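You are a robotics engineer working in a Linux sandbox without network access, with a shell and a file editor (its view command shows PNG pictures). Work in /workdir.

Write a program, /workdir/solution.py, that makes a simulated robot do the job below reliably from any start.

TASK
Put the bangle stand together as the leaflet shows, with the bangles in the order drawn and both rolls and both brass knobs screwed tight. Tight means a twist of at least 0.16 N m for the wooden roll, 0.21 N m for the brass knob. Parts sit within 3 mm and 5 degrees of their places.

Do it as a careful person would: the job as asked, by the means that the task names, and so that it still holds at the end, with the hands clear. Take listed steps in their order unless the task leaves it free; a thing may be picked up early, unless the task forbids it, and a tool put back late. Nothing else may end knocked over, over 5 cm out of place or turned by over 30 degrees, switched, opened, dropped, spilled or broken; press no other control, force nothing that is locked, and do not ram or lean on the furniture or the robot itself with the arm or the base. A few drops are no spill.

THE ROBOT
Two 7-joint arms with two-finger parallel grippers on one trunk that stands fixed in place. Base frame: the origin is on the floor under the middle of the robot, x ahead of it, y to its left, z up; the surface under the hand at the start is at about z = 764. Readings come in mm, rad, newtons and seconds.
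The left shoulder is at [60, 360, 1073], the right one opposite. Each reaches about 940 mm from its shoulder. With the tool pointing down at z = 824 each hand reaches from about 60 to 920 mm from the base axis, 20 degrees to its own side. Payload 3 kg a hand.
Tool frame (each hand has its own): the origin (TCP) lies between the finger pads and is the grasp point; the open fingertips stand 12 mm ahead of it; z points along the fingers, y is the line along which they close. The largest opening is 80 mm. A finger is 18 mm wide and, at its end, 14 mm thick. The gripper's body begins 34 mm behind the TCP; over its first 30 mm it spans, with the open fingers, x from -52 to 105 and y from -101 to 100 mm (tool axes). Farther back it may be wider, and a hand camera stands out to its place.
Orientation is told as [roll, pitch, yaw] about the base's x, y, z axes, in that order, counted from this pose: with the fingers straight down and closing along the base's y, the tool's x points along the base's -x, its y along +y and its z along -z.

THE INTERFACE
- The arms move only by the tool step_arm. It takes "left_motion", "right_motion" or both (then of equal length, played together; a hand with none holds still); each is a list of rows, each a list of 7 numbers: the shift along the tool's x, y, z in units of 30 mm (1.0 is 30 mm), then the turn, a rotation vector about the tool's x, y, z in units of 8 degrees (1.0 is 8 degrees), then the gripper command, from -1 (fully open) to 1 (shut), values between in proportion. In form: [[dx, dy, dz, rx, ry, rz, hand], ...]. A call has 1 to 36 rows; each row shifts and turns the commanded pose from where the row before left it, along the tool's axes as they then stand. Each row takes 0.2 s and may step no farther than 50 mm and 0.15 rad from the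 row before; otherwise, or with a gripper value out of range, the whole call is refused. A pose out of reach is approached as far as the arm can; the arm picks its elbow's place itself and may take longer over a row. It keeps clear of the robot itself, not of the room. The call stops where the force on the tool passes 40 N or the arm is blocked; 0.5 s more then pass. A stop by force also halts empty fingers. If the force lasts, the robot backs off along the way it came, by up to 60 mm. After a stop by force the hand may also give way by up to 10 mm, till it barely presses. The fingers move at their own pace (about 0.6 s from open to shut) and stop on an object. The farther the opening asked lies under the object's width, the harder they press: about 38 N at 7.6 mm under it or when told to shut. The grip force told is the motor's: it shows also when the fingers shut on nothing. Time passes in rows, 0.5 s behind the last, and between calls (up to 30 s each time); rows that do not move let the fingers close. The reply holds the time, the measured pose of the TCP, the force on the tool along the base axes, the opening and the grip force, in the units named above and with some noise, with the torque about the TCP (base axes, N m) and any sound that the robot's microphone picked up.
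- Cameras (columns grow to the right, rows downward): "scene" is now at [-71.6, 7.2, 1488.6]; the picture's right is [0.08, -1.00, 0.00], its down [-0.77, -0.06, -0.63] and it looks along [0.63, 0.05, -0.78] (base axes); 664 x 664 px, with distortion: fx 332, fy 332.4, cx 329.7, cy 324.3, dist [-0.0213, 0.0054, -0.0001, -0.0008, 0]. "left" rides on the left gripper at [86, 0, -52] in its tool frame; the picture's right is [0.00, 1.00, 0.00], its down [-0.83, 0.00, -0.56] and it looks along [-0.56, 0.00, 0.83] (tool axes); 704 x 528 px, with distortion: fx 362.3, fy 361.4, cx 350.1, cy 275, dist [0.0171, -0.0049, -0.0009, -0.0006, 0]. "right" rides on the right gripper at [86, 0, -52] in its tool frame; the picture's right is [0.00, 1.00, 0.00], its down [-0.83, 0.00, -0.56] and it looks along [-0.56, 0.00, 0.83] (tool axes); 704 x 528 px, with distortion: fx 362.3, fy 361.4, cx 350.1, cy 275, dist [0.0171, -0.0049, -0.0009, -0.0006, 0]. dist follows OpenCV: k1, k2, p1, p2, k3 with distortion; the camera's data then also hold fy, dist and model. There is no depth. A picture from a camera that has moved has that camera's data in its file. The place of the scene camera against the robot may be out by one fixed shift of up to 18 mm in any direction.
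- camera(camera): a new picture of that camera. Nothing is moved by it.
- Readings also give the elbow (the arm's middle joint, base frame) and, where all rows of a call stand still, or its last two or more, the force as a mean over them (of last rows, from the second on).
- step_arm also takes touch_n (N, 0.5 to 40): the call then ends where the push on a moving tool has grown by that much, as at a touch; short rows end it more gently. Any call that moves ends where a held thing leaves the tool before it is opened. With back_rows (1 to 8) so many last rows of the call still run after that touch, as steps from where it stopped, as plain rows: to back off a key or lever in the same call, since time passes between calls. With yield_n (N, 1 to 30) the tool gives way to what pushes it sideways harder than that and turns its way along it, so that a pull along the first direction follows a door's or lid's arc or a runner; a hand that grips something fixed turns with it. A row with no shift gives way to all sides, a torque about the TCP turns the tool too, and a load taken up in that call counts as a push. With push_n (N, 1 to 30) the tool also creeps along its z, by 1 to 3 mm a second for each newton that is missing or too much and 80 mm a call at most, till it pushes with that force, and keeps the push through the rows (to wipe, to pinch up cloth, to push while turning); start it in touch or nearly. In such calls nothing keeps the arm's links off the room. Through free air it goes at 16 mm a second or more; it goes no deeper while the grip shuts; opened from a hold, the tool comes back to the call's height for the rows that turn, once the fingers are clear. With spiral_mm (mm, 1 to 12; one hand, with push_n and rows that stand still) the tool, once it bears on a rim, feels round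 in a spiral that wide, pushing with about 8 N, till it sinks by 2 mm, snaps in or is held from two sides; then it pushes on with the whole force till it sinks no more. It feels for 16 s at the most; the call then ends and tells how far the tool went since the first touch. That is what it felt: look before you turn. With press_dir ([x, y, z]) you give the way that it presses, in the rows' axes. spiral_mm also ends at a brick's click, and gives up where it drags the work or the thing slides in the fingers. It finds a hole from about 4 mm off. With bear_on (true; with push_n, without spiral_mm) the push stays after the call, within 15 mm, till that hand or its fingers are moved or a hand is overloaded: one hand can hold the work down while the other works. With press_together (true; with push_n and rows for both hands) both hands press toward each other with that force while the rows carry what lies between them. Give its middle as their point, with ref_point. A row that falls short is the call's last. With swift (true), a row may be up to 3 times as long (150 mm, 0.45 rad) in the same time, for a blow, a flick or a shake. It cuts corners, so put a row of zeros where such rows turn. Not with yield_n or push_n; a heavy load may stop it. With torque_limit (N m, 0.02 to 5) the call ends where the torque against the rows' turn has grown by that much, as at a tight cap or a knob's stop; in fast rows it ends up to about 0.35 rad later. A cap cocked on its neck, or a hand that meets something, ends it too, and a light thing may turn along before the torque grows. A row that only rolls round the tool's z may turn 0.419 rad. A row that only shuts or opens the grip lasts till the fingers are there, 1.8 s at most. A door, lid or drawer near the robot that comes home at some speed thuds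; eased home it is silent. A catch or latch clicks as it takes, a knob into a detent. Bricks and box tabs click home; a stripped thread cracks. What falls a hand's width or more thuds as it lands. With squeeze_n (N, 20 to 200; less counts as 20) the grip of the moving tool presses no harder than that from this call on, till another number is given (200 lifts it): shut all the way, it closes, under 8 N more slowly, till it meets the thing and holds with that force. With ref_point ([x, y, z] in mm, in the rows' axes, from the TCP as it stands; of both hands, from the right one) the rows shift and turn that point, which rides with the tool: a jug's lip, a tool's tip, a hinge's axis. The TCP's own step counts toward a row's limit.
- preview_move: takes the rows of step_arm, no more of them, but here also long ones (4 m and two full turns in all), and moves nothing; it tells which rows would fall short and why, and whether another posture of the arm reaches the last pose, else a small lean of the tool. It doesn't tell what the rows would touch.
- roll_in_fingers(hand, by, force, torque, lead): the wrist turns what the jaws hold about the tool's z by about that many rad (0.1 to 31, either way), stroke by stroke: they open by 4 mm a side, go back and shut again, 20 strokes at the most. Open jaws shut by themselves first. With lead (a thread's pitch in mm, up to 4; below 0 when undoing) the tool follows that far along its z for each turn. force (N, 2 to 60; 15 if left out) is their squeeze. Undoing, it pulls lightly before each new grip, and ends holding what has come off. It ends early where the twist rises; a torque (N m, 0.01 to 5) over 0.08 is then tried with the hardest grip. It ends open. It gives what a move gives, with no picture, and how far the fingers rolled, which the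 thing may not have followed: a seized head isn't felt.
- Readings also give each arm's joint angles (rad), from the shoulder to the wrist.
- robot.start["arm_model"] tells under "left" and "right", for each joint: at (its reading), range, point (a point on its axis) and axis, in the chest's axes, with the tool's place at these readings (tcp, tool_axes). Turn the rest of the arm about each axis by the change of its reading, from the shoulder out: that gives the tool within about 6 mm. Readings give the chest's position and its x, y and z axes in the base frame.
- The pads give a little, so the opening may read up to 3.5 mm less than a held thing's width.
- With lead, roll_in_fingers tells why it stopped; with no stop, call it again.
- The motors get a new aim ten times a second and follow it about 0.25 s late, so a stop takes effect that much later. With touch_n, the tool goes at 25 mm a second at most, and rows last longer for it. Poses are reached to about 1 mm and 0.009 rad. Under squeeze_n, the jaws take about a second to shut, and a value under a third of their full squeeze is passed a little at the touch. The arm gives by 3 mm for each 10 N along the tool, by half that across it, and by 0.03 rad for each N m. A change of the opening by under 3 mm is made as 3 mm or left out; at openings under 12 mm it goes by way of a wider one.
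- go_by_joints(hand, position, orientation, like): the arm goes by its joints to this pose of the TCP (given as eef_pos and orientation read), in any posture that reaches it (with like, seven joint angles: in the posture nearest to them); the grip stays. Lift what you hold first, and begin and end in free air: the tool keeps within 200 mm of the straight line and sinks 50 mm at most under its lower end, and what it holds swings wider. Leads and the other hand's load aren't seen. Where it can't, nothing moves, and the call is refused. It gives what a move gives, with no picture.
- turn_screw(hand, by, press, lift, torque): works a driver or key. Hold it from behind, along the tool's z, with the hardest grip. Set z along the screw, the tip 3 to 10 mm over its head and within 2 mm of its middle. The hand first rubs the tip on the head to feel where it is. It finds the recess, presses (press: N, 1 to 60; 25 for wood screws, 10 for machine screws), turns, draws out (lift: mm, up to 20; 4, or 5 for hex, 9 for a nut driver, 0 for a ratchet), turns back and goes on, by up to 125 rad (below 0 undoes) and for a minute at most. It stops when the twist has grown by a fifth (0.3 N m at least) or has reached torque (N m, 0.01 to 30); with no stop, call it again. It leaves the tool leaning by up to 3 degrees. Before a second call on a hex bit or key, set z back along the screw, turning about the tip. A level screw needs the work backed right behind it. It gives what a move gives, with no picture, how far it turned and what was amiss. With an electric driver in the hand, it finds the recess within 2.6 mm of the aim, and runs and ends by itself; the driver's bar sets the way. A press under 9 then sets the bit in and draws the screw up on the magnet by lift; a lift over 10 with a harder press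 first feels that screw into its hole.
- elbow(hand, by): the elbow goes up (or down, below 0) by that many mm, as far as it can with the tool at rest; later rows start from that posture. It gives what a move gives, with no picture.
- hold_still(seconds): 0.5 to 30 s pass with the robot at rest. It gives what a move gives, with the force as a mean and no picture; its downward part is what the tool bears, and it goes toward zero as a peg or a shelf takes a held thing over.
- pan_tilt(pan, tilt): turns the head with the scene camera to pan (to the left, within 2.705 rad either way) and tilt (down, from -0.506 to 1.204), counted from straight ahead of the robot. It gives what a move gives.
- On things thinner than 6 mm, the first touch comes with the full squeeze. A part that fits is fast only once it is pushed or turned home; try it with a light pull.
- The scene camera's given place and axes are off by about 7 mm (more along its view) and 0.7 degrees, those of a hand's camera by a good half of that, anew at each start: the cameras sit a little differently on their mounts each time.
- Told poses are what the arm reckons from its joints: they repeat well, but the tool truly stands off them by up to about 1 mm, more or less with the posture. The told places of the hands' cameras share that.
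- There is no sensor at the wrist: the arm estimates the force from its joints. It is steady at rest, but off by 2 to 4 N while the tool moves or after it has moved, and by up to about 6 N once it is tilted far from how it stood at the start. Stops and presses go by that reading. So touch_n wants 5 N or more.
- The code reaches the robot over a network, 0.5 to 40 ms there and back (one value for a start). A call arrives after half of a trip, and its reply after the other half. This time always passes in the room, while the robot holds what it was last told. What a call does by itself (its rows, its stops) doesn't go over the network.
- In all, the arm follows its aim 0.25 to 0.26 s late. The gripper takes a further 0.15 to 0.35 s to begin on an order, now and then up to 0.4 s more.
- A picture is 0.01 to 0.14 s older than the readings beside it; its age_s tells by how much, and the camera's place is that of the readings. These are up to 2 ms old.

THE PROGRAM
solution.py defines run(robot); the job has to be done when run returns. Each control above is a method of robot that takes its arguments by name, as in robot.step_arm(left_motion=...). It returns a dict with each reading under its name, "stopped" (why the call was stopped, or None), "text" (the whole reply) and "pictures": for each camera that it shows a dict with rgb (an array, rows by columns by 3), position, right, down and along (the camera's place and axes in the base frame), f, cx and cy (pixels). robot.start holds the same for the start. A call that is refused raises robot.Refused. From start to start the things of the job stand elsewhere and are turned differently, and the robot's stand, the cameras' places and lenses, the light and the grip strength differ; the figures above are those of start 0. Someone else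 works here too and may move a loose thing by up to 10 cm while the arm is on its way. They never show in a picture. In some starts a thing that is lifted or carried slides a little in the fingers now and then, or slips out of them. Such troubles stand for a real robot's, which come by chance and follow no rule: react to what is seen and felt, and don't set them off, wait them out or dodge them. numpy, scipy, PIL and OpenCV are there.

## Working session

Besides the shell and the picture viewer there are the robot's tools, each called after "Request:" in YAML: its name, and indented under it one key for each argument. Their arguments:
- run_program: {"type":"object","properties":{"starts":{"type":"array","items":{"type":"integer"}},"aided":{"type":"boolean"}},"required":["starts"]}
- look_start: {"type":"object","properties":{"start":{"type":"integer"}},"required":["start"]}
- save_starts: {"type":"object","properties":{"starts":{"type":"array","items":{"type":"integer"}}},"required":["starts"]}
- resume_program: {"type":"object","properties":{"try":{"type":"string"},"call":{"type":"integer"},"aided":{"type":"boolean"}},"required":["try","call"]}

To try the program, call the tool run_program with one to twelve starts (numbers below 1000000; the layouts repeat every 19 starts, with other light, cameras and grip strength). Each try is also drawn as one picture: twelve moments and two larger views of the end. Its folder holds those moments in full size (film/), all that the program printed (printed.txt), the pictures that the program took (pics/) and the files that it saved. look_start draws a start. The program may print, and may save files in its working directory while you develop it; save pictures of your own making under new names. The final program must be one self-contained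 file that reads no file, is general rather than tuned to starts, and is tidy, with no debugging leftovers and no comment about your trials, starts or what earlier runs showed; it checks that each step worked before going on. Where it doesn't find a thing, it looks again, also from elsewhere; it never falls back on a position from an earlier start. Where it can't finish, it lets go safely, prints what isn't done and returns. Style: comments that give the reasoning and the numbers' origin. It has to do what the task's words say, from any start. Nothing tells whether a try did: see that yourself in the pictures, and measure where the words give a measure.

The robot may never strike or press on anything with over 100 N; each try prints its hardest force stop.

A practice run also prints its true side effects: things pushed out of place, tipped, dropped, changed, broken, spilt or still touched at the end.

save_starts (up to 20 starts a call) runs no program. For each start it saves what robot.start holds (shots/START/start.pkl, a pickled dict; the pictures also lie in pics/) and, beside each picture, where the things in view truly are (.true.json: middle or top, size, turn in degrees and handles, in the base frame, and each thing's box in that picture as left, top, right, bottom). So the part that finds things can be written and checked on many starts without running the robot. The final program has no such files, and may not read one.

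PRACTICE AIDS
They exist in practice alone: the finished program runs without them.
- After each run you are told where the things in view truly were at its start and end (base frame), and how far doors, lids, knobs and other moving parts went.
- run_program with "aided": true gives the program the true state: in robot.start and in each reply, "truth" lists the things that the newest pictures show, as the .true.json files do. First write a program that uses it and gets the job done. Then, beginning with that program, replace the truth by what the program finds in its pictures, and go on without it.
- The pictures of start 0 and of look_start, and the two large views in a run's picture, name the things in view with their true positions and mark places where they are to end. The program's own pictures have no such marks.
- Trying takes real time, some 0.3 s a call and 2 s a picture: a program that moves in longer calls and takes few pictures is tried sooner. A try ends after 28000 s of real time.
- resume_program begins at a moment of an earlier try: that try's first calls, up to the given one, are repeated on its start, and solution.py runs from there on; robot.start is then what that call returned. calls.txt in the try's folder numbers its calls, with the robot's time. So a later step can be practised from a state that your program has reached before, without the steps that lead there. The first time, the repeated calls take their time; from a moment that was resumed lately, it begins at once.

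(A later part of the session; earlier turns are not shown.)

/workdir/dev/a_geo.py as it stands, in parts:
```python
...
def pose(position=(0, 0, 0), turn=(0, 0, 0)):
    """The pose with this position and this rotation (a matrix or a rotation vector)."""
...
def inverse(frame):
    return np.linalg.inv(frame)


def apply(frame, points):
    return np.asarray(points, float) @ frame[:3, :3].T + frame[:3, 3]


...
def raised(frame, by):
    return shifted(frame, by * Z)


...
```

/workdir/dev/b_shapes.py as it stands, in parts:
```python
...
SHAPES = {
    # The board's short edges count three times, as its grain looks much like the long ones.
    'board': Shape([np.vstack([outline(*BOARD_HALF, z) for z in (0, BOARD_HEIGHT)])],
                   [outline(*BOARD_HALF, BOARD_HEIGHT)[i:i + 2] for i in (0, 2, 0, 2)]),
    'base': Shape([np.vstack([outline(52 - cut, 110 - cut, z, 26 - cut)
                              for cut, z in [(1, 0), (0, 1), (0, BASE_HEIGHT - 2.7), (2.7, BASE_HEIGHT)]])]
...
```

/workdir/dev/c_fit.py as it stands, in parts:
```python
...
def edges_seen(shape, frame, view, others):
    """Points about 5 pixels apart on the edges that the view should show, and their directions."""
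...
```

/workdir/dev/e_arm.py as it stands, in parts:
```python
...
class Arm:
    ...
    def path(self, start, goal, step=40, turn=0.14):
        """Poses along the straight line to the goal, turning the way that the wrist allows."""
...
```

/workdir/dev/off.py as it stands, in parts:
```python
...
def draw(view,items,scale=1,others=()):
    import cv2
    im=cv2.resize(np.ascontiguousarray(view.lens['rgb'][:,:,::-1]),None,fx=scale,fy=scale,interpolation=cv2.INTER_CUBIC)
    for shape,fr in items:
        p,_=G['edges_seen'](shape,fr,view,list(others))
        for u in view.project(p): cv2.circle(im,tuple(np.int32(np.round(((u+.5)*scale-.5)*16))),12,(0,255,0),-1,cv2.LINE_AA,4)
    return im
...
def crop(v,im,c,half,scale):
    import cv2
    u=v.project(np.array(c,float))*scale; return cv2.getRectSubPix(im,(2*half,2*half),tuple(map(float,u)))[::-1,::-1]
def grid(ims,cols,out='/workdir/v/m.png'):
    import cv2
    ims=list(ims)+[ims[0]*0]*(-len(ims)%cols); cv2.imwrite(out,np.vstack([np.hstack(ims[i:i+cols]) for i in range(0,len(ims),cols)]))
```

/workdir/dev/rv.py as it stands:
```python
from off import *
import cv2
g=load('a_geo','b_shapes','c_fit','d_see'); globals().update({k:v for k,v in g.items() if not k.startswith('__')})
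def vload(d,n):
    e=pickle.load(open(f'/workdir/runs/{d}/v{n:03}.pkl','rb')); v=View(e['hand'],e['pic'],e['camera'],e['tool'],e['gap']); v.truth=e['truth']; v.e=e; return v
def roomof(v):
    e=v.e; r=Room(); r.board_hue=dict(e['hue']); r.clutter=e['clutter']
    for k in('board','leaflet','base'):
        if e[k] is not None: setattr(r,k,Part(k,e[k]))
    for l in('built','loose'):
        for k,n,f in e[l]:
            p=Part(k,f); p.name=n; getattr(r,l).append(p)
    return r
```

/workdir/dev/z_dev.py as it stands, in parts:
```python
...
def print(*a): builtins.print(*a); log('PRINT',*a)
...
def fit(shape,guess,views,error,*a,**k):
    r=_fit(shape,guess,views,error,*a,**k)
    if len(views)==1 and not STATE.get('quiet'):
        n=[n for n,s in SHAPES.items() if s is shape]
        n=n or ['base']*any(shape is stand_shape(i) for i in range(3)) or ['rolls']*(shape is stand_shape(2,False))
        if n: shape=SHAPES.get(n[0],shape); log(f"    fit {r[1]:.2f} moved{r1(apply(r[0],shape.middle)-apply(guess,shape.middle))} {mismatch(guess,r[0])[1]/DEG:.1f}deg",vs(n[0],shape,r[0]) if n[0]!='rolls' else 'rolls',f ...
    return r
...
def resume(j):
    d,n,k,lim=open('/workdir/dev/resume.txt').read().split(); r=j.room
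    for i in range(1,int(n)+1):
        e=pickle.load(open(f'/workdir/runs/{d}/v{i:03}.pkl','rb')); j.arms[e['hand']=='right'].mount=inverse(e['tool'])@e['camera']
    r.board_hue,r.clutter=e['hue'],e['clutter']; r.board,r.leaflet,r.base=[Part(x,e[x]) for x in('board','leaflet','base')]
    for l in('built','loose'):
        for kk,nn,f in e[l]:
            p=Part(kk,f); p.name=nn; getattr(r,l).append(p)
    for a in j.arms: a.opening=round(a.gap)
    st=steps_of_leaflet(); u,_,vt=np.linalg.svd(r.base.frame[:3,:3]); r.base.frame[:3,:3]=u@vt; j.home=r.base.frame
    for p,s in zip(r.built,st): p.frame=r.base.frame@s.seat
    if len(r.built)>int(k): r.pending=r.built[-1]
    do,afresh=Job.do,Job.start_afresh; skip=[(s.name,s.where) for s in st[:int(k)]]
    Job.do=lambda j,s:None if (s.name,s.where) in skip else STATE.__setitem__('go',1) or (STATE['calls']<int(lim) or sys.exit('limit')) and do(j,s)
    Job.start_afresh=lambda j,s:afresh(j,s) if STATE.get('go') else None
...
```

```bash
cd /workdir/runs; grep -n "STEP" 014_start26/log.txt 011_start26/log.txt | cut -c1-100; sed -n '/STEP bar/,/STEP knob left/p' 014_start26/log.txt | cut -c1-190 | head -90
```

```text
014_start26/log.txt:1:[0 0] STEP red bangle left real 1
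014_start26/log.txt:56:[35 576] STEP blue bangle right real 89
014_start26/log.txt:108:[65 613] STEP yellow bangle left real 155
014_start26/log.txt:152:[91 642] STEP white bangle right real 213
014_start26/log.txt:192:[116 669] STEP green bangle left real 264
014_start26/log.txt:291:[187 747] STEP purple bangle right real 447
014_start26/log.txt:334:[211 776] STEP bar top real 509
014_start26/log.txt:398:[248 819] STEP knob left real 605
014_start26/log.txt:629:[402 991] STEP knob right real 1275
014_start26/log.txt:712:[461 1069] STEP knob right real 1479
014_start26/log.txt:804:[529 1185] STEP knob right real 1859
014_start26/log.txt:903:[599 1306] STEP knob right real 2242
014_start26/log.txt:1040:[692 1477] STEP knob right real 2922
014_start26/log.txt:1162:[776 1618] STEP knob right real 3366
014_start26/log.txt:1246:[837 1704] STEP knob right real 3612
011_start26/log.txt:22:[20 32] STEP roll left real 129
011_start26/log.txt:52:[45 94] STEP roll left real 265
011_start26/log.txt:119:[95 185] STEP roll left real 485
011_start26/log.txt:266:[195 351] STEP roll right real 985
011_start26/log.txt:412:[297 498] STEP red bangle left real 1479
011_start26/log.txt:462:[328 534] STEP blue bangle right real 1563
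011_start26/log.txt:510:[355 563] STEP yellow bangle left real 1632
011_start26/log.txt:553:[381 594] STEP white bangle right real 1702
011_start26/log.txt:594:[407 624] STEP green bangle left real 1773
011_start26/log.txt:636:[435 655] STEP purple bangle right real 1842
011_start26/log.txt:681:[462 687] STEP bar top real 1913
011_start26/log.txt:751:[511 745] STEP bar top real 2052
011_start26/log.txt:855:[585 841] STEP bar top real 2276
011_start26/log.txt:966:[662 942] STEP bar top real 2515
011_start26/log.txt:1097:[760 1063] STEP bar top real 2789
011_start26/log.txt:1152:[805 1137] STEP bar top real 2945
011_start26/log.txt:1205:[848 1212] STEP bar top real 3101
[211 776] STEP bar top real 509
[212 781]    . l 16 5s  [328.4, 479.1, 1078.8] F [0.9, -0.8, 0.5] Tz 0.1 g 69.9 0.2 q [-0.5, -0.9, 0.0, 2.8, 0.0, 1.2, -0.5]  
[213 782]    . l 1 1s  [330.0, 480.0, 1079.8] F [0.8, -1.0, 0.1] Tz 0.06 g 69.9 0.0 q [-0.5, -0.8, 0.0, 2.8, 0.0, 1.2, -0.4]  
[214 782]  direct bar [740.0, -111.0, 776.0] r[740.1, -110.5, 787.9] sw[-1.0, 0.0] roll-0.35
[215 783]    . r 1 2s  [330.1, -479.6, 1079.7] F [0.3, -0.4, -1.7] Tz 0.02 g 43.0 0.0 q [2.1, 1.0, -2.6, 2.7, 0.5, 1.3, -0.9]  
[216 787]    . r 14 5s  [738.9, -110.4, 868.4] F [1.2, -0.4, 0.9] Tz 0.11 g 43.0 0.1 q [0.9, 1.0, -0.8, 1.4, 0.7, 1.1, -0.8]  
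[217 788]    . r 1 2s  [738.9, -109.5, 867.0] F [1.2, 0.0, 0.6] Tz 0.12 g 43.0 0.2 q [0.9, 1.0, -0.8, 1.4, 0.7, 1.1, -0.8]  
[218 788]   look 25 r[738.9, -109.5, 867.0] sw[-0.0, 0.0] roll-0.34
[218 788]     fit 0.61 moved[-2.6, -0.4, -2.6] 0.8deg bar@[737.5, -111.0, 776.4] lean0.2 err[-2.5, -2.0, -2.6] tilt0 yaw47.0 hd-43.1
[218 788]     fit 0.75 moved[1.8, 2.0, -4.8] 1.0deg bar@[739.3, -109.0, 774.7] lean1.0 err[-0.7, 0.0, -4.3] tilt0 yaw47.0 hd-43.1
[218 788]     fit 0.75 moved[-0.8, 1.6, -1.0] 1.5deg bar@[739.3, -109.0, 774.6] lean0.7 err[-0.7, 0.0, -4.4] tilt0 yaw47.0 hd-43.1
[219 788]  direct bar [739.0, -109.0, 775.0] r[739.4, -109.1, 788.0] sw[0.0, 1.0] roll-0.31
[220 790]    . r 1 1s  [738.8, -108.3, 867.7] F [0.5, 0.2, 0.2] Tz 0.17 g 43.0 0.0 q [0.9, 1.0, -0.8, 1.4, 0.7, 1.1, -0.8]  
[221 795]    . r 21 7s {'touch_n': 8} [736.8, -108.0, 788.5] F [1.3, 0.6, 0.6] Tz 0.16 g 43.0 0.0 q [0.9, 1.1, -0.7, 1.4, 0.8, 1.0, -0.8]  
[222 796]    . r 1 4s  [736.8, -108.0, 788.7] F [0.8, 0.7, 1.6] Tz 0.13 g 30.9 37.6 q [0.9, 1.1, -0.7, 1.4, 0.8, 1.0, -0.8]  
[223 797]    . r 2 3s  [737.2, -107.9, 823.4] F [-0.1, 0.4, -0.4] Tz -0.01 g 30.9 38.0 q [0.9, 1.0, -0.7, 1.4, 0.8, 1.0, -0.8]  
[224 797]    . r 1 2s  [739.1, -109.3, 822.4] F [-0.2, 0.4, -1.1] Tz 0.06 g 30.9 38.1 q [0.9, 1.0, -0.7, 1.4, 0.8, 1.0, -0.8]  
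[225 799]    . r 3 3s  [739.7, -109.3, 905.8] F [-1.3, -0.1, -1.4] Tz 0.08 g 30.9 37.7 q [0.9, 0.9, -0.8, 1.4, 0.7, 1.1, -0.8]  
[226 801]    . r 6 4s  [601.9, -49.1, 917.8] F [2.1, 0.0, -1.3] Tz 0.21 g 30.9 37.4 q [1.2, 0.6, -0.8, 1.9, 0.5, 0.9, -1.4]  
[227 801]    . r 1 1s  [602.0, -48.9, 917.7] F [1.7, 0.4, -1.7] Tz 0.2 g 30.9 38.1 q [1.2, 0.6, -0.8, 1.9, 0.5, 0.9, -1.4]  
[228 801]   look 26 r[602.0, -48.9, 917.7] sw[-0.0, -0.0] roll0.24
[228 801]     fit 0.74 moved[-0.1, 2.4, 0.2] 0.4deg bar@[602.1, -46.5, 904.6] lean0.5 err[-0.9, 1.5, -2.4] tilt1 yaw89.0 hd-1.2
[228 801]   held True tcp [0.0, -2.5, 19.1] tilt0.3
[228 801]     fit 0.75 moved[1.3, -0.1, -0.7] 0.8deg base@[602.4, -89.5, 788.3] lean0.1 err[0.4, -0.5, -0.7] tilt0 yaw-91.0 hd-1.6
[228 801]     fit 0.85 moved[0.0, -0.0, 0.1] 0.0deg rolls hd-1.6
[229 802]    . r 1 2s  [603.5, -51.3, 918.7] F [0.8, -0.6, -2.2] Tz 0.21 g 30.9 38.5 q [1.2, 0.6, -0.8, 1.9, 0.5, 0.9, -1.4]  
[230 803]    . r 1 1s  [603.5, -51.5, 918.6] F [0.7, -0.6, -2.1] Tz 0.22 g 30.9 38.2 q [1.2, 0.6, -0.8, 1.9, 0.5, 0.9, -1.4]  
[231 803]   look 27 r[603.5, -51.5, 918.6] sw[0.0, -0.0] roll0.25
[231 803]     fit 0.74 moved[-0.1, -1.5, 0.1] 0.2deg bar@[603.5, -50.4, 905.6] lean0.3 err[-0.5, 0.6, -2.4] tilt1 yaw88.0 hd-1.7
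[231 803]   held True tcp [0.0, -1.0, 19.0] tilt0.1
[231 803]     fit 0.70 moved[-0.1, -0.2, -0.3] 0.1deg base@[602.2, -89.6, 788.7] lean0.0 err[0.2, -0.6, -0.3] tilt0 yaw-91.0 hd-1.6
[231 803]     fit 0.77 moved[-0.0, -0.0, 0.2] 0.0deg rolls hd-1.6
[232 805]    . r 2 3s  [602.0, -90.0, 904.5] F [0.9, 1.0, -0.5] Tz 0.22 g 30.9 37.8 q [1.2, 0.5, -0.8, 2.0, 0.5, 0.8, -1.4]  
[233 805]    . r 1 1s  [602.3, -90.3, 904.3] F [1.0, 0.3, -0.8] Tz 0.22 g 30.9 37.6 q [1.2, 0.5, -0.8, 2.0, 0.5, 0.8, -1.4]  
[234 807]    . r 8 7s {'touch_n': 8} [602.8, -91.7, 890.7] F [1.6, -1.4, -0.3] Tz 0.18 g 30.9 37.7 q [1.2, 0.6, -0.8, 2.0, 0.6, 0.8, -1.4] stopped in row 6 (right hand): the force on the too
[234 807]  CAMEDOWN 12.8 xy [0.6, -1.0] bar@[602.8, -90.6, 877.7] lean0.5 err[-1.2, -0.6, -2.3] tilt10 yaw88.0
[235 808]    . r 1 3s  [602.8, -90.5, 918.3] F [0.4, 0.8, -1.5] Tz -0.07 g 30.9 37.9 q [1.2, 0.5, -0.8, 2.0, 0.5, 0.9, -1.4]  
[236 809]    . r 2 2s  [602.8, -49.9, 918.6] F [0.3, -1.9, -0.5] Tz 0.1 g 30.9 38.4 q [1.2, 0.6, -0.8, 1.9, 0.5, 0.9, -1.3]  
[237 810]    . r 1 2s  [603.1, -49.9, 918.6] F [0.4, -1.6, -0.1] Tz 0.17 g 30.9 38.0 q [1.2, 0.6, -0.8, 1.9, 0.5, 0.9, -1.3]  
[238 810]   look 28 r[603.1, -49.9, 918.6] sw[-0.0, -0.0] roll0.24
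[238 810]     fit 0.72 moved[0.2, 1.2, -1.0] 8.7deg bar@[603.3, -47.7, 904.6] lean8.5 err[-0.7, 1.3, -3.4] tilt10 yaw88.0 hd-1.6
[238 810]   held True tcp [-0.1, -0.1, 20.1] tilt8.5
[238 810]     fit 0.72 moved[-0.4, 0.7, -1.9] 1.0deg base@[601.8, -88.9, 787.1] lean0.0 err[-0.2, 0.1, -1.9] tilt0 yaw-91.0 hd-0.7
[238 810]     fit 0.75 moved[0.0, -0.0, 0.3] 0.0deg rolls hd-0.6
[239 811]    . r 2 3s  [602.1, -48.9, 913.0] F [1.7, 0.0, 0.0] Tz 0.12 g 30.9 38.0 q [1.3, 0.6, -0.8, 1.8, 0.4, 1.0, -1.3]  
[240 812]    . r 1 2s  [601.9, -48.6, 912.8] F [2.2, 0.2, 0.1] Tz 0.1 g 30.9 37.9 q [1.3, 0.6, -0.8, 1.8, 0.4, 1.0, -1.3]  
[241 812]   look 29 r[601.9, -48.6, 912.8] sw[-9.0, 0.0] roll0.09
[241 812]     fit 0.72 moved[-0.1, -0.5, 0.3] 0.1deg bar@[601.9, -49.1, 899.0] lean0.8 err[-1.1, -0.1, -3.0] tilt2 yaw89.0 hd-0.7
[241 812]   held True tcp [-0.1, 0.4, 19.8] tilt8.5
[241 812]     fit 0.69 moved[-0.3, -0.1, -2.0] 0.2deg base@[601.5, -89.1, 787.0] lean0.1 err[-0.5, -0.1, -2.0] tilt0 yaw-91.0 hd-0.5
[241 812]     fit 0.55 moved[-0.0, -0.0, 0.5] 0.0deg rolls hd-0.5
[242 813]    . r 2 3s  [601.0, -88.2, 904.0] F [-0.5, -0.9, -1.5] Tz 0.07 g 30.9 37.7 q [1.3, 0.6, -0.8, 1.9, 0.4, 0.9, -1.3]  
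[243 816]    . r 8 9s {'touch_n': 8} [601.1, -87.5, 877.1] F [1.1, -2.5, 1.4] Tz 0.33 g 30.9 38.1 q [1.3, 0.6, -0.8, 1.9, 0.4, 0.9, -1.3] stopped in row 8 (right hand): the force on the tool
[243 816]  CAMEDOWN -0.2 xy [-0.2, 1.0] bar@[601.2, -88.0, 863.3] lean0.5 err[-0.8, 0.0, -2.7] tilt3 yaw89.0
[244 817]    . r 1 5s  [601.1, -87.4, 877.0] F [1.1, -2.5, 1.6] Tz 0.31 g 42.8 0.0 q [1.3, 0.6, -0.8, 1.9, 0.4, 0.9, -1.3]  
[245 817]    . r 1 1s  [600.8, -87.5, 888.6] F [0.4, -3.5, 0.7] Tz 0.0 g 42.8 0.0 q [1.3, 0.6, -0.8, 1.9, 0.4, 0.9, -1.3]  
[246 818]    . r 1 1s  [601.2, -87.4, 903.3] F [0.1, -3.4, -1.7] Tz -0.03 g 42.8 0.0 q [1.3, 0.6, -0.8, 1.9, 0.4, 0.9, -1.3]  
[247 819]    . r 1 1s  [601.2, -87.5, 903.4] F [0.0, -3.5, -1.8] Tz -0.02 g 42.8 0.1 q [1.3, 0.6, -0.8, 1.9, 0.4, 0.9, -1.3]  
[248 819]   look 30 r[601.2, -87.5, 903.4] sw[-9.0, -0.0] roll0.14
[248 819]     fit 0.56 moved[-0.1, 0.9, -2.0] 0.1deg base@[601.4, -88.2, 787.0] lean0.1 err[-0.6, 0.8, -2.0] tilt0 yaw-91.0 hd-0.5
[248 819]     fit 0.43 moved[-0.2, 0.0, 0.0] 0.1deg rolls hd-0.6
[248 819]     fit 0.68 moved[-0.2, 0.2, -0.1] 0.5deg bar@[600.9, -88.0, 862.8] lean0.2 err[-0.1, 0.0, -2.2] tilt0 yaw90.0 hd-0.2
[248 819]  ONSTAND bar [-0.2, 0.2, -0.1] lean0.2 screwed0.00
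[248 819] DONE base@[601.2, -88.2, 787.0] lean0.1 err[-0.8, 0.8, -2.0] tilt0 yaw-91.0 | bar@[601.1, -88.1, 863.0] lean0.1 err[0.1, -0.1, -2.0] tilt0 yaw90.0
[248 819] STEP knob left real 605
```

```bash
cd /workdir/runs; grep -h -B1 -A1 -E "CAMEDOWN.*(knob|roll)@" 011_*/log.txt 014_start26/log.txt | grep -v '^--' | sed -E 's/ q \[.*//; s/ Tz.* g / g /' | cut -c1-130 | awk 'NR%3==1{a=$0} NR%3==2{b=$0} NR%3==0{print a; print b; print $0}' | head -75
```

```text
[62 111]    . l 5 5s {'touch_n': 8} [546.2, 27.5, 862.6] F [-0.1, -1.5, -1.7] g 40.9 37.2
[62 111]  CAMEDOWN 11.2 xy [0.2, -0.0] roll@[546.6, 28.0, 847.2] lean0.2 err[-0.4, 0.0, -0.8] tilt0 yaw31.0
[63 112]    . l 4 7s {'push_n': 10} [546.2, 27.1, 856.7] F [-2.0, -2.3, 5.9] g 40.6 36.6
[165 257]    . r 5 7s {'touch_n': 8} [545.6, -91.3, 858.3] F [1.1, 0.0, -1.3] g 40.6 37.2
[165 257]  CAMEDOWN 5.3 xy [-0.3, -0.6] roll@[545.2, -91.4, 842.4] lean0.1 err[0.2, -0.4, -0.6] tilt0 yaw-147.0
[166 259]    . r 4 7s {'push_n': 10} [545.8, -91.2, 858.3] F [-2.4, -2.1, 9.6] g 40.6 37.0
[491 661]    . l 4 8s {'touch_n': 8} [571.8, 26.8, 892.5] F [-0.7, -1.0, -0.1] g 27.3 37.5
[491 661]  CAMEDOWN 6.0 xy [-0.2, 0.4] knob@[573.4, 29.0, 887.0] lean0.2 err[-0.6, 0.0, -2.0] tilt0 yaw-35.0
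[492 663]    . l 4 8s {'push_n': 10} [571.9, 26.7, 892.4] F [-2.7, 1.0, 9.3] g 27.3 37.1
[139 266]    . l 5 5s {'touch_n': 8} [592.9, -14.7, 858.1] F [0.6, -1.1, 0.4] g 40.9 37.5
[139 266]  CAMEDOWN 5.9 xy [-0.7, -0.3] roll@[592.9, -14.7, 842.1] lean0.3 err[-0.1, 0.3, -0.9] tilt0 yaw118.0
[140 268]    . l 4 6s {'push_n': 10} [592.9, -14.7, 858.1] F [-1.7, 0.0, 8.8] g 40.9 38.0
[238 408]    . l 5 7s {'touch_n': 8} [596.7, -133.1, 857.1] F [-0.8, -2.1, 0.8] g 40.7 38.0
[238 408]  CAMEDOWN 5.1 xy [0.1, -0.1] roll@[597.3, -132.6, 841.3] lean0.1 err[-0.7, -0.6, -1.7] tilt0 yaw-87.0
[239 409]    . l 4 8s {'push_n': 10} [596.8, -133.2, 857.0] F [-3.6, 0.5, 9.8] g 40.7 38.1
[84 139]    . l 5 6s {'touch_n': 8} [645.3, 79.1, 857.3] F [1.1, 1.1, 0.5] g 40.9 28.8
[84 139]  CAMEDOWN 5.6 xy [-0.7, -0.0] roll@[644.9, 78.6, 842.1] lean0.2 err[-0.1, 0.6, -0.9] tilt0 yaw-92.0
[85 141]    . l 4 7s {'push_n': 10} [645.4, 79.0, 857.2] F [-1.9, 3.2, 9.1] g 40.9 29.3
[209 317]    . r 5 6s {'touch_n': 8} [645.7, -38.8, 858.2] F [0.3, 0.6, -0.1] g 40.9 29.5
[209 317]  CAMEDOWN 5.3 xy [0.2, 0.1] roll@[645.4, -38.8, 841.4] lean0.1 err[-0.6, 0.2, -1.6] tilt0 yaw36.0
[210 318]    . r 4 6s {'push_n': 10} [645.7, -38.8, 858.2] F [-0.3, -1.0, 9.1] g 40.9 29.0
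[516 682]    . l 4 8s {'touch_n': 8} [657.7, 83.3, 893.6] F [0.5, 0.9, -1.0] g 27.0 28.7
[516 682]  CAMEDOWN 4.6 xy [0.3, -0.1] knob@[659.9, 86.9, 885.8] lean0.2 err[0.9, 0.9, -3.2] tilt0 yaw67.0
[517 683]    . l 4 9s {'push_n': 10} [657.8, 83.3, 893.5] F [-2.1, 1.4, 9.1] g 27.0 28.8
[694 980]    . r 4 4s {'touch_n': 8} [668.1, -33.0, 895.2] F [-0.5, -1.8, -1.4] g 27.4 29.3
[694 980]  CAMEDOWN 8.7 xy [-0.1, 0.6] knob@[665.7, -33.7, 889.5] lean1.2 err[-2.3, -0.7, -2.5] tilt5 yaw109.0
[695 981]    . r 4 7s {'push_n': 10} [668.2, -33.0, 890.8] F [0.9, -1.4, 8.0] g 26.3 29.1
[113 182]    . l 5 7s {'touch_n': 8} [595.8, 77.7, 859.1] F [-2.4, -0.1, 2.1] g 41.1 36.1
[113 182]  CAMEDOWN 5.2 xy [0.5, -0.3] roll@[596.0, 77.9, 842.3] lean0.3 err[-0.0, -0.1, -0.7] tilt0 yaw-37.0
[114 184]    . l 4 8s {'push_n': 10} [595.8, 77.7, 859.1] F [-2.4, 0.9, 9.6] g 41.1 35.9
[272 427]    . r 5 6s {'touch_n': 8} [596.6, -43.4, 858.0] F [0.7, 0.9, -0.2] g 40.8 36.2
[272 427]  CAMEDOWN 5.4 xy [0.0, -0.3] roll@[596.7, -43.3, 842.2] lean0.3 err[0.7, -0.3, -0.8] tilt0 yaw75.0
[273 428]    . r 4 7s {'push_n': 10} [596.7, -43.3, 858.0] F [-1.4, -1.4, 8.9] g 40.8 36.4
[557 761]    . l 4 7s {'touch_n': 8} [609.1, 73.4, 893.1] F [0.2, 0.3, 1.9] g 27.3 35.8
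[557 761]  CAMEDOWN 7.2 xy [0.6, -0.4] knob@[609.9, 74.5, 888.6] lean0.3 err[-0.1, 0.5, -0.4] tilt0 yaw53.0
[558 762]    . l 4 7s {'push_n': 10} [609.0, 73.4, 893.1] F [0.2, 1.4, 9.6] g 27.3 35.6
[271 850]    . l 4 7s {'touch_n': 8} [602.3, -31.7, 892.3] F [0.9, 0.5, -0.2] g 27.3 38.5
[271 850]  CAMEDOWN 7.2 xy [0.8, 0.1] knob@[602.9, -30.7, 887.4] lean0.1 err[-0.1, 0.3, -1.6] tilt0 yaw-45.0
[272 852]    . l 4 6s {'push_n': 10} [602.4, -31.8, 892.3] F [-1.9, 3.1, 10.9] g 27.3 38.4
[425 1024]    . r 4 6s {'touch_n': 8} [606.6, -140.4, 895.6] F [-1.0, 0.1, 2.2] g 27.3 38.0
[425 1024]  CAMEDOWN 11.3 xy [-0.3, -0.6] knob@[606.8, -140.3, 892.8] lean0.2 err[1.8, -0.3, 1.8] tilt3 yaw102.0
[426 1026]    . r 4 9s {'push_n': 10} [606.7, -140.5, 893.6] F [-2.3, -2.8, 9.8] g 27.3 37.8
[481 1115]    . r 4 5s {'touch_n': 8} [596.0, -145.0, 897.4] F [1.0, -0.2, 0.0] g 27.3 37.7
[481 1115]  CAMEDOWN 12.7 xy [0.3, 0.0] knob@[595.6, -145.1, 894.1] lean0.1 err[0.6, -1.1, 1.1] tilt2 yaw107.0
[482 1117]    . r 4 8s {'push_n': 10} [596.3, -144.7, 897.3] F [-1.2, -2.0, 8.9] g 27.3 37.9
[490 1123]    . r 4 5s {'touch_n': 8} [594.9, -145.2, 897.4] F [1.7, -1.6, -1.5] g 27.3 37.5
[490 1123]  CAMEDOWN 13.2 xy [0.1, 0.3] knob@[595.0, -145.1, 894.8] lean0.3 err[1.0, -1.1, 1.8] tilt3 yaw107.0
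[491 1124]    . r 4 9s {'push_n': 10} [595.1, -145.1, 897.1] F [0.3, -1.7, 8.8] g 27.3 38.3
[547 1228]    . r 4 6s {'touch_n': 8} [586.9, -150.2, 893.8] F [-0.4, -2.5, 0.2] g 26.9 37.7
[547 1228]  CAMEDOWN 9.4 xy [-0.2, -0.2] knob@[587.2, -150.1, 890.8] lean0.3 err[1.2, -1.1, 1.8] tilt0 yaw112.0
[548 1229]    . r 4 7s {'push_n': 10} [587.0, -150.1, 893.7] F [-3.0, -4.7, 11.6] g 26.9 37.9
[560 1238]    . r 4 6s {'touch_n': 8} [582.8, -152.6, 894.2] F [0.0, -0.5, 1.2] g 26.7 37.7
[560 1238]  CAMEDOWN 8.8 xy [0.3, 0.0] knob@[582.7, -152.5, 890.2] lean0.1 err[-0.3, -0.5, 1.2] tilt0 yaw118.0
[561 1239]    . r 4 9s {'push_n': 10} [582.9, -152.5, 894.2] F [-1.5, -2.6, 10.5] g 26.7 37.9
[622 1356]    . r 4 5s {'touch_n': 8} [580.8, -154.0, 896.1] F [-0.6, 0.0, 0.1] g 26.5 38.2
[622 1356]  CAMEDOWN 11.9 xy [0.4, -0.4] knob@[581.7, -153.7, 892.9] lean0.3 err[1.7, -0.7, 1.9] tilt0 yaw121.0
[623 1357]    . r 4 8s {'push_n': 10} [581.0, -153.6, 893.8] F [0.2, -2.2, 8.6] g 26.5 37.7
[630 1363]    . r 4 7s {'touch_n': 8} [581.7, -153.4, 893.9] F [0.7, -0.9, 1.3] g 26.2 37.9
[630 1363]  CAMEDOWN 9.2 xy [-0.1, -0.6] knob@[581.4, -153.4, 891.0] lean0.6 err[1.4, -0.4, 2.0] tilt0 yaw122.0
[631 1364]    . r 4 9s {'push_n': 10} [581.8, -153.3, 893.8] F [-1.3, -2.7, 10.6] g 26.2 38.2
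[643 1389]    . r 4 8s {'touch_n': 8} [583.9, -154.7, 894.4] F [0.2, -1.7, 0.5] g 26.2 37.5
[643 1389]  CAMEDOWN 9.8 xy [0.4, 0.0] knob@[583.3, -154.8, 891.3] lean0.2 err[1.3, -0.8, 2.3] tilt0 yaw124.0
[644 1390]    . r 4 9s {'push_n': 10} [583.8, -154.7, 894.4] F [0.5, -3.4, 9.7] g 26.2 37.4
[657 1416]    . r 4 8s {'touch_n': 8} [579.5, -155.0, 894.0] F [2.3, -1.3, 1.8] g 26.0 37.6
[657 1416]  CAMEDOWN 8.8 xy [0.1, -0.3] knob@[578.8, -155.0, 890.5] lean0.4 err[0.8, -1.0, 1.5] tilt0 yaw122.0
[658 1417]    . r 4 12s {'push_n': 10} [579.6, -154.9, 894.0] F [0.6, -3.2, 11.0] g 26.0 36.7
[716 1522]    . r 4 4s {'touch_n': 8} [578.2, -153.8, 893.9] F [-0.5, 0.5, 2.1] g 26.0 38.2
[716 1522]  CAMEDOWN 9.0 xy [-0.1, -0.7] knob@[578.7, -153.6, 891.0] lean0.3 err[0.7, -0.6, 2.0] tilt0 yaw126.0
[717 1524]    . r 4 5s {'push_n': 10} [578.2, -153.7, 893.9] F [-1.6, -0.6, 9.1] g 26.0 37.7
[731 1534]    . r 4 5s {'touch_n': 8} [580.4, -156.9, 894.2] F [-1.0, -2.8, 0.8] g 26.0 37.8
[731 1534]  CAMEDOWN 9.2 xy [0.1, 0.2] knob@[580.6, -156.8, 890.7] lean0.4 err[0.6, -0.8, 1.7] tilt0 yaw127.0
[732 1536]    . r 4 5s {'push_n': 10} [580.5, -156.9, 894.2] F [-2.5, -4.4, 8.1] g 26.0 38.2
[740 1558]    . r 4 7s {'touch_n': 8} [579.4, -154.1, 894.4] F [1.2, -0.4, 0.7] g 25.8 38.1
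[740 1558]  CAMEDOWN 8.4 xy [0.2, 0.3] knob@[579.5, -154.1, 890.7] lean0.2 err[1.5, -1.1, 1.7] tilt0 yaw123.0
[741 1559]    . r 4 7s {'push_n': 10} [579.3, -154.0, 894.3] F [1.9, -1.8, 9.6] g 25.8 38.4
```

```bash
cd /workdir/dev; export OMP_NUM_THREADS=1 OPENBLAS_NUM_THREADS=1; cat > /tmp/vis.py <<'E'
import sys; sys.path.insert(0,'/workdir/dev')
from rv import *
v=vload('014_start26',26); r=roomof(v); mount=inverse(v.tool)@v.camera
hold=v.e['held'][1]; BAR=SHAPES['bar']; R=SHAPES['roll']
base=r.base.frame; seat=base@pose((0,0,86))
T0=min((seat@pose(turn=s*Z)@inverse(hold) for s in (0,np.pi)),key=lambda T:np.linalg.norm(T[:3,:3]-v.tool[:3,:3]))
for up in (41,55):
  for dx,dy in ((-40,0),(0,30),(0,45),(0,55),(0,65),(-15,55),(15,55),(15,65)):
    T=raised(T0,up)@pose((dx,dy,0)); v.tool=T; v.camera=T@mount
    occ=[(v.fingers,T,1.5),(BAR,T@hold,1.5)]+[(p.shape,p.frame,1) for p in r.built if p.kind=='bangle']
    out=[]
    for y in (58,-58):
        f=base@pose((0,y,20)); p,_=edges_seen(R,f,v,occ); z=p[:,2]-f[2,3]
        out.append((round(apply(inverse(T),f[:3,3])[0]),int((z>67).sum()),int((z<=67).sum())))
    print(up,dx,dy,sorted(out))
E
python3 /tmp/vis.py
cat > /tmp/hole.py <<'E'
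import sys; sys.path.insert(0,'/workdir/dev')
from rv import *
ims=[]
BAR=SHAPES['bar']
for d,n in (('014_start26',27),('014_start26',30)):
    v=vload(d,n); r=roomof(v)
    if v.e['held']: f=v.tool@v.e['held'][1]
    else: f=r.built[-1].frame
    f,s=fit(BAR,f,[v],(2.5,2.5,2.5,.5,.5,.5)); print(s)
    y=min((58,-58),key=lambda y:np.linalg.norm(apply(f,(0,y,12))-v.camera[:3,3]))
    im=draw(v,[(BAR,f)],3); ims.append(crop(v,im,apply(f,(0,y+np.sign(y)*6,12)),400,3))
grid(ims,2)
E
python3 /tmp/hole.py
```

```text
41 -40 0 [(-18, 0, 0), (98, 0, 58)]
41 0 30 [(-58, 0, 18), (58, 11, 108)]
41 0 45 [(-58, 0, 51), (58, 28, 159)]
41 0 55 [(-58, 0, 65), (58, 27, 182)]
41 0 65 [(-58, 19, 73), (58, 25, 197)]
41 -15 55 [(-43, 11, 81), (73, 27, 174)]
41 15 55 [(-73, 0, 42), (43, 26, 168)]
41 15 65 [(-73, 6, 54), (43, 25, 185)]
55 -40 0 [(-18, 0, 0), (98, 0, 56)]
55 0 30 [(-58, 0, 28), (58, 1, 95)]
55 0 45 [(-58, 1, 51), (58, 25, 142)]
55 0 55 [(-58, 1, 66), (58, 24, 157)]
55 0 65 [(-58, 17, 86), (58, 23, 179)]
55 -15 55 [(-43, 15, 89), (73, 24, 166)]
55 15 55 [(-73, 0, 54), (43, 24, 134)]
55 15 65 [(-73, 8, 64), (43, 24, 169)]
0.7414953302883216
0.6623913636108006
```

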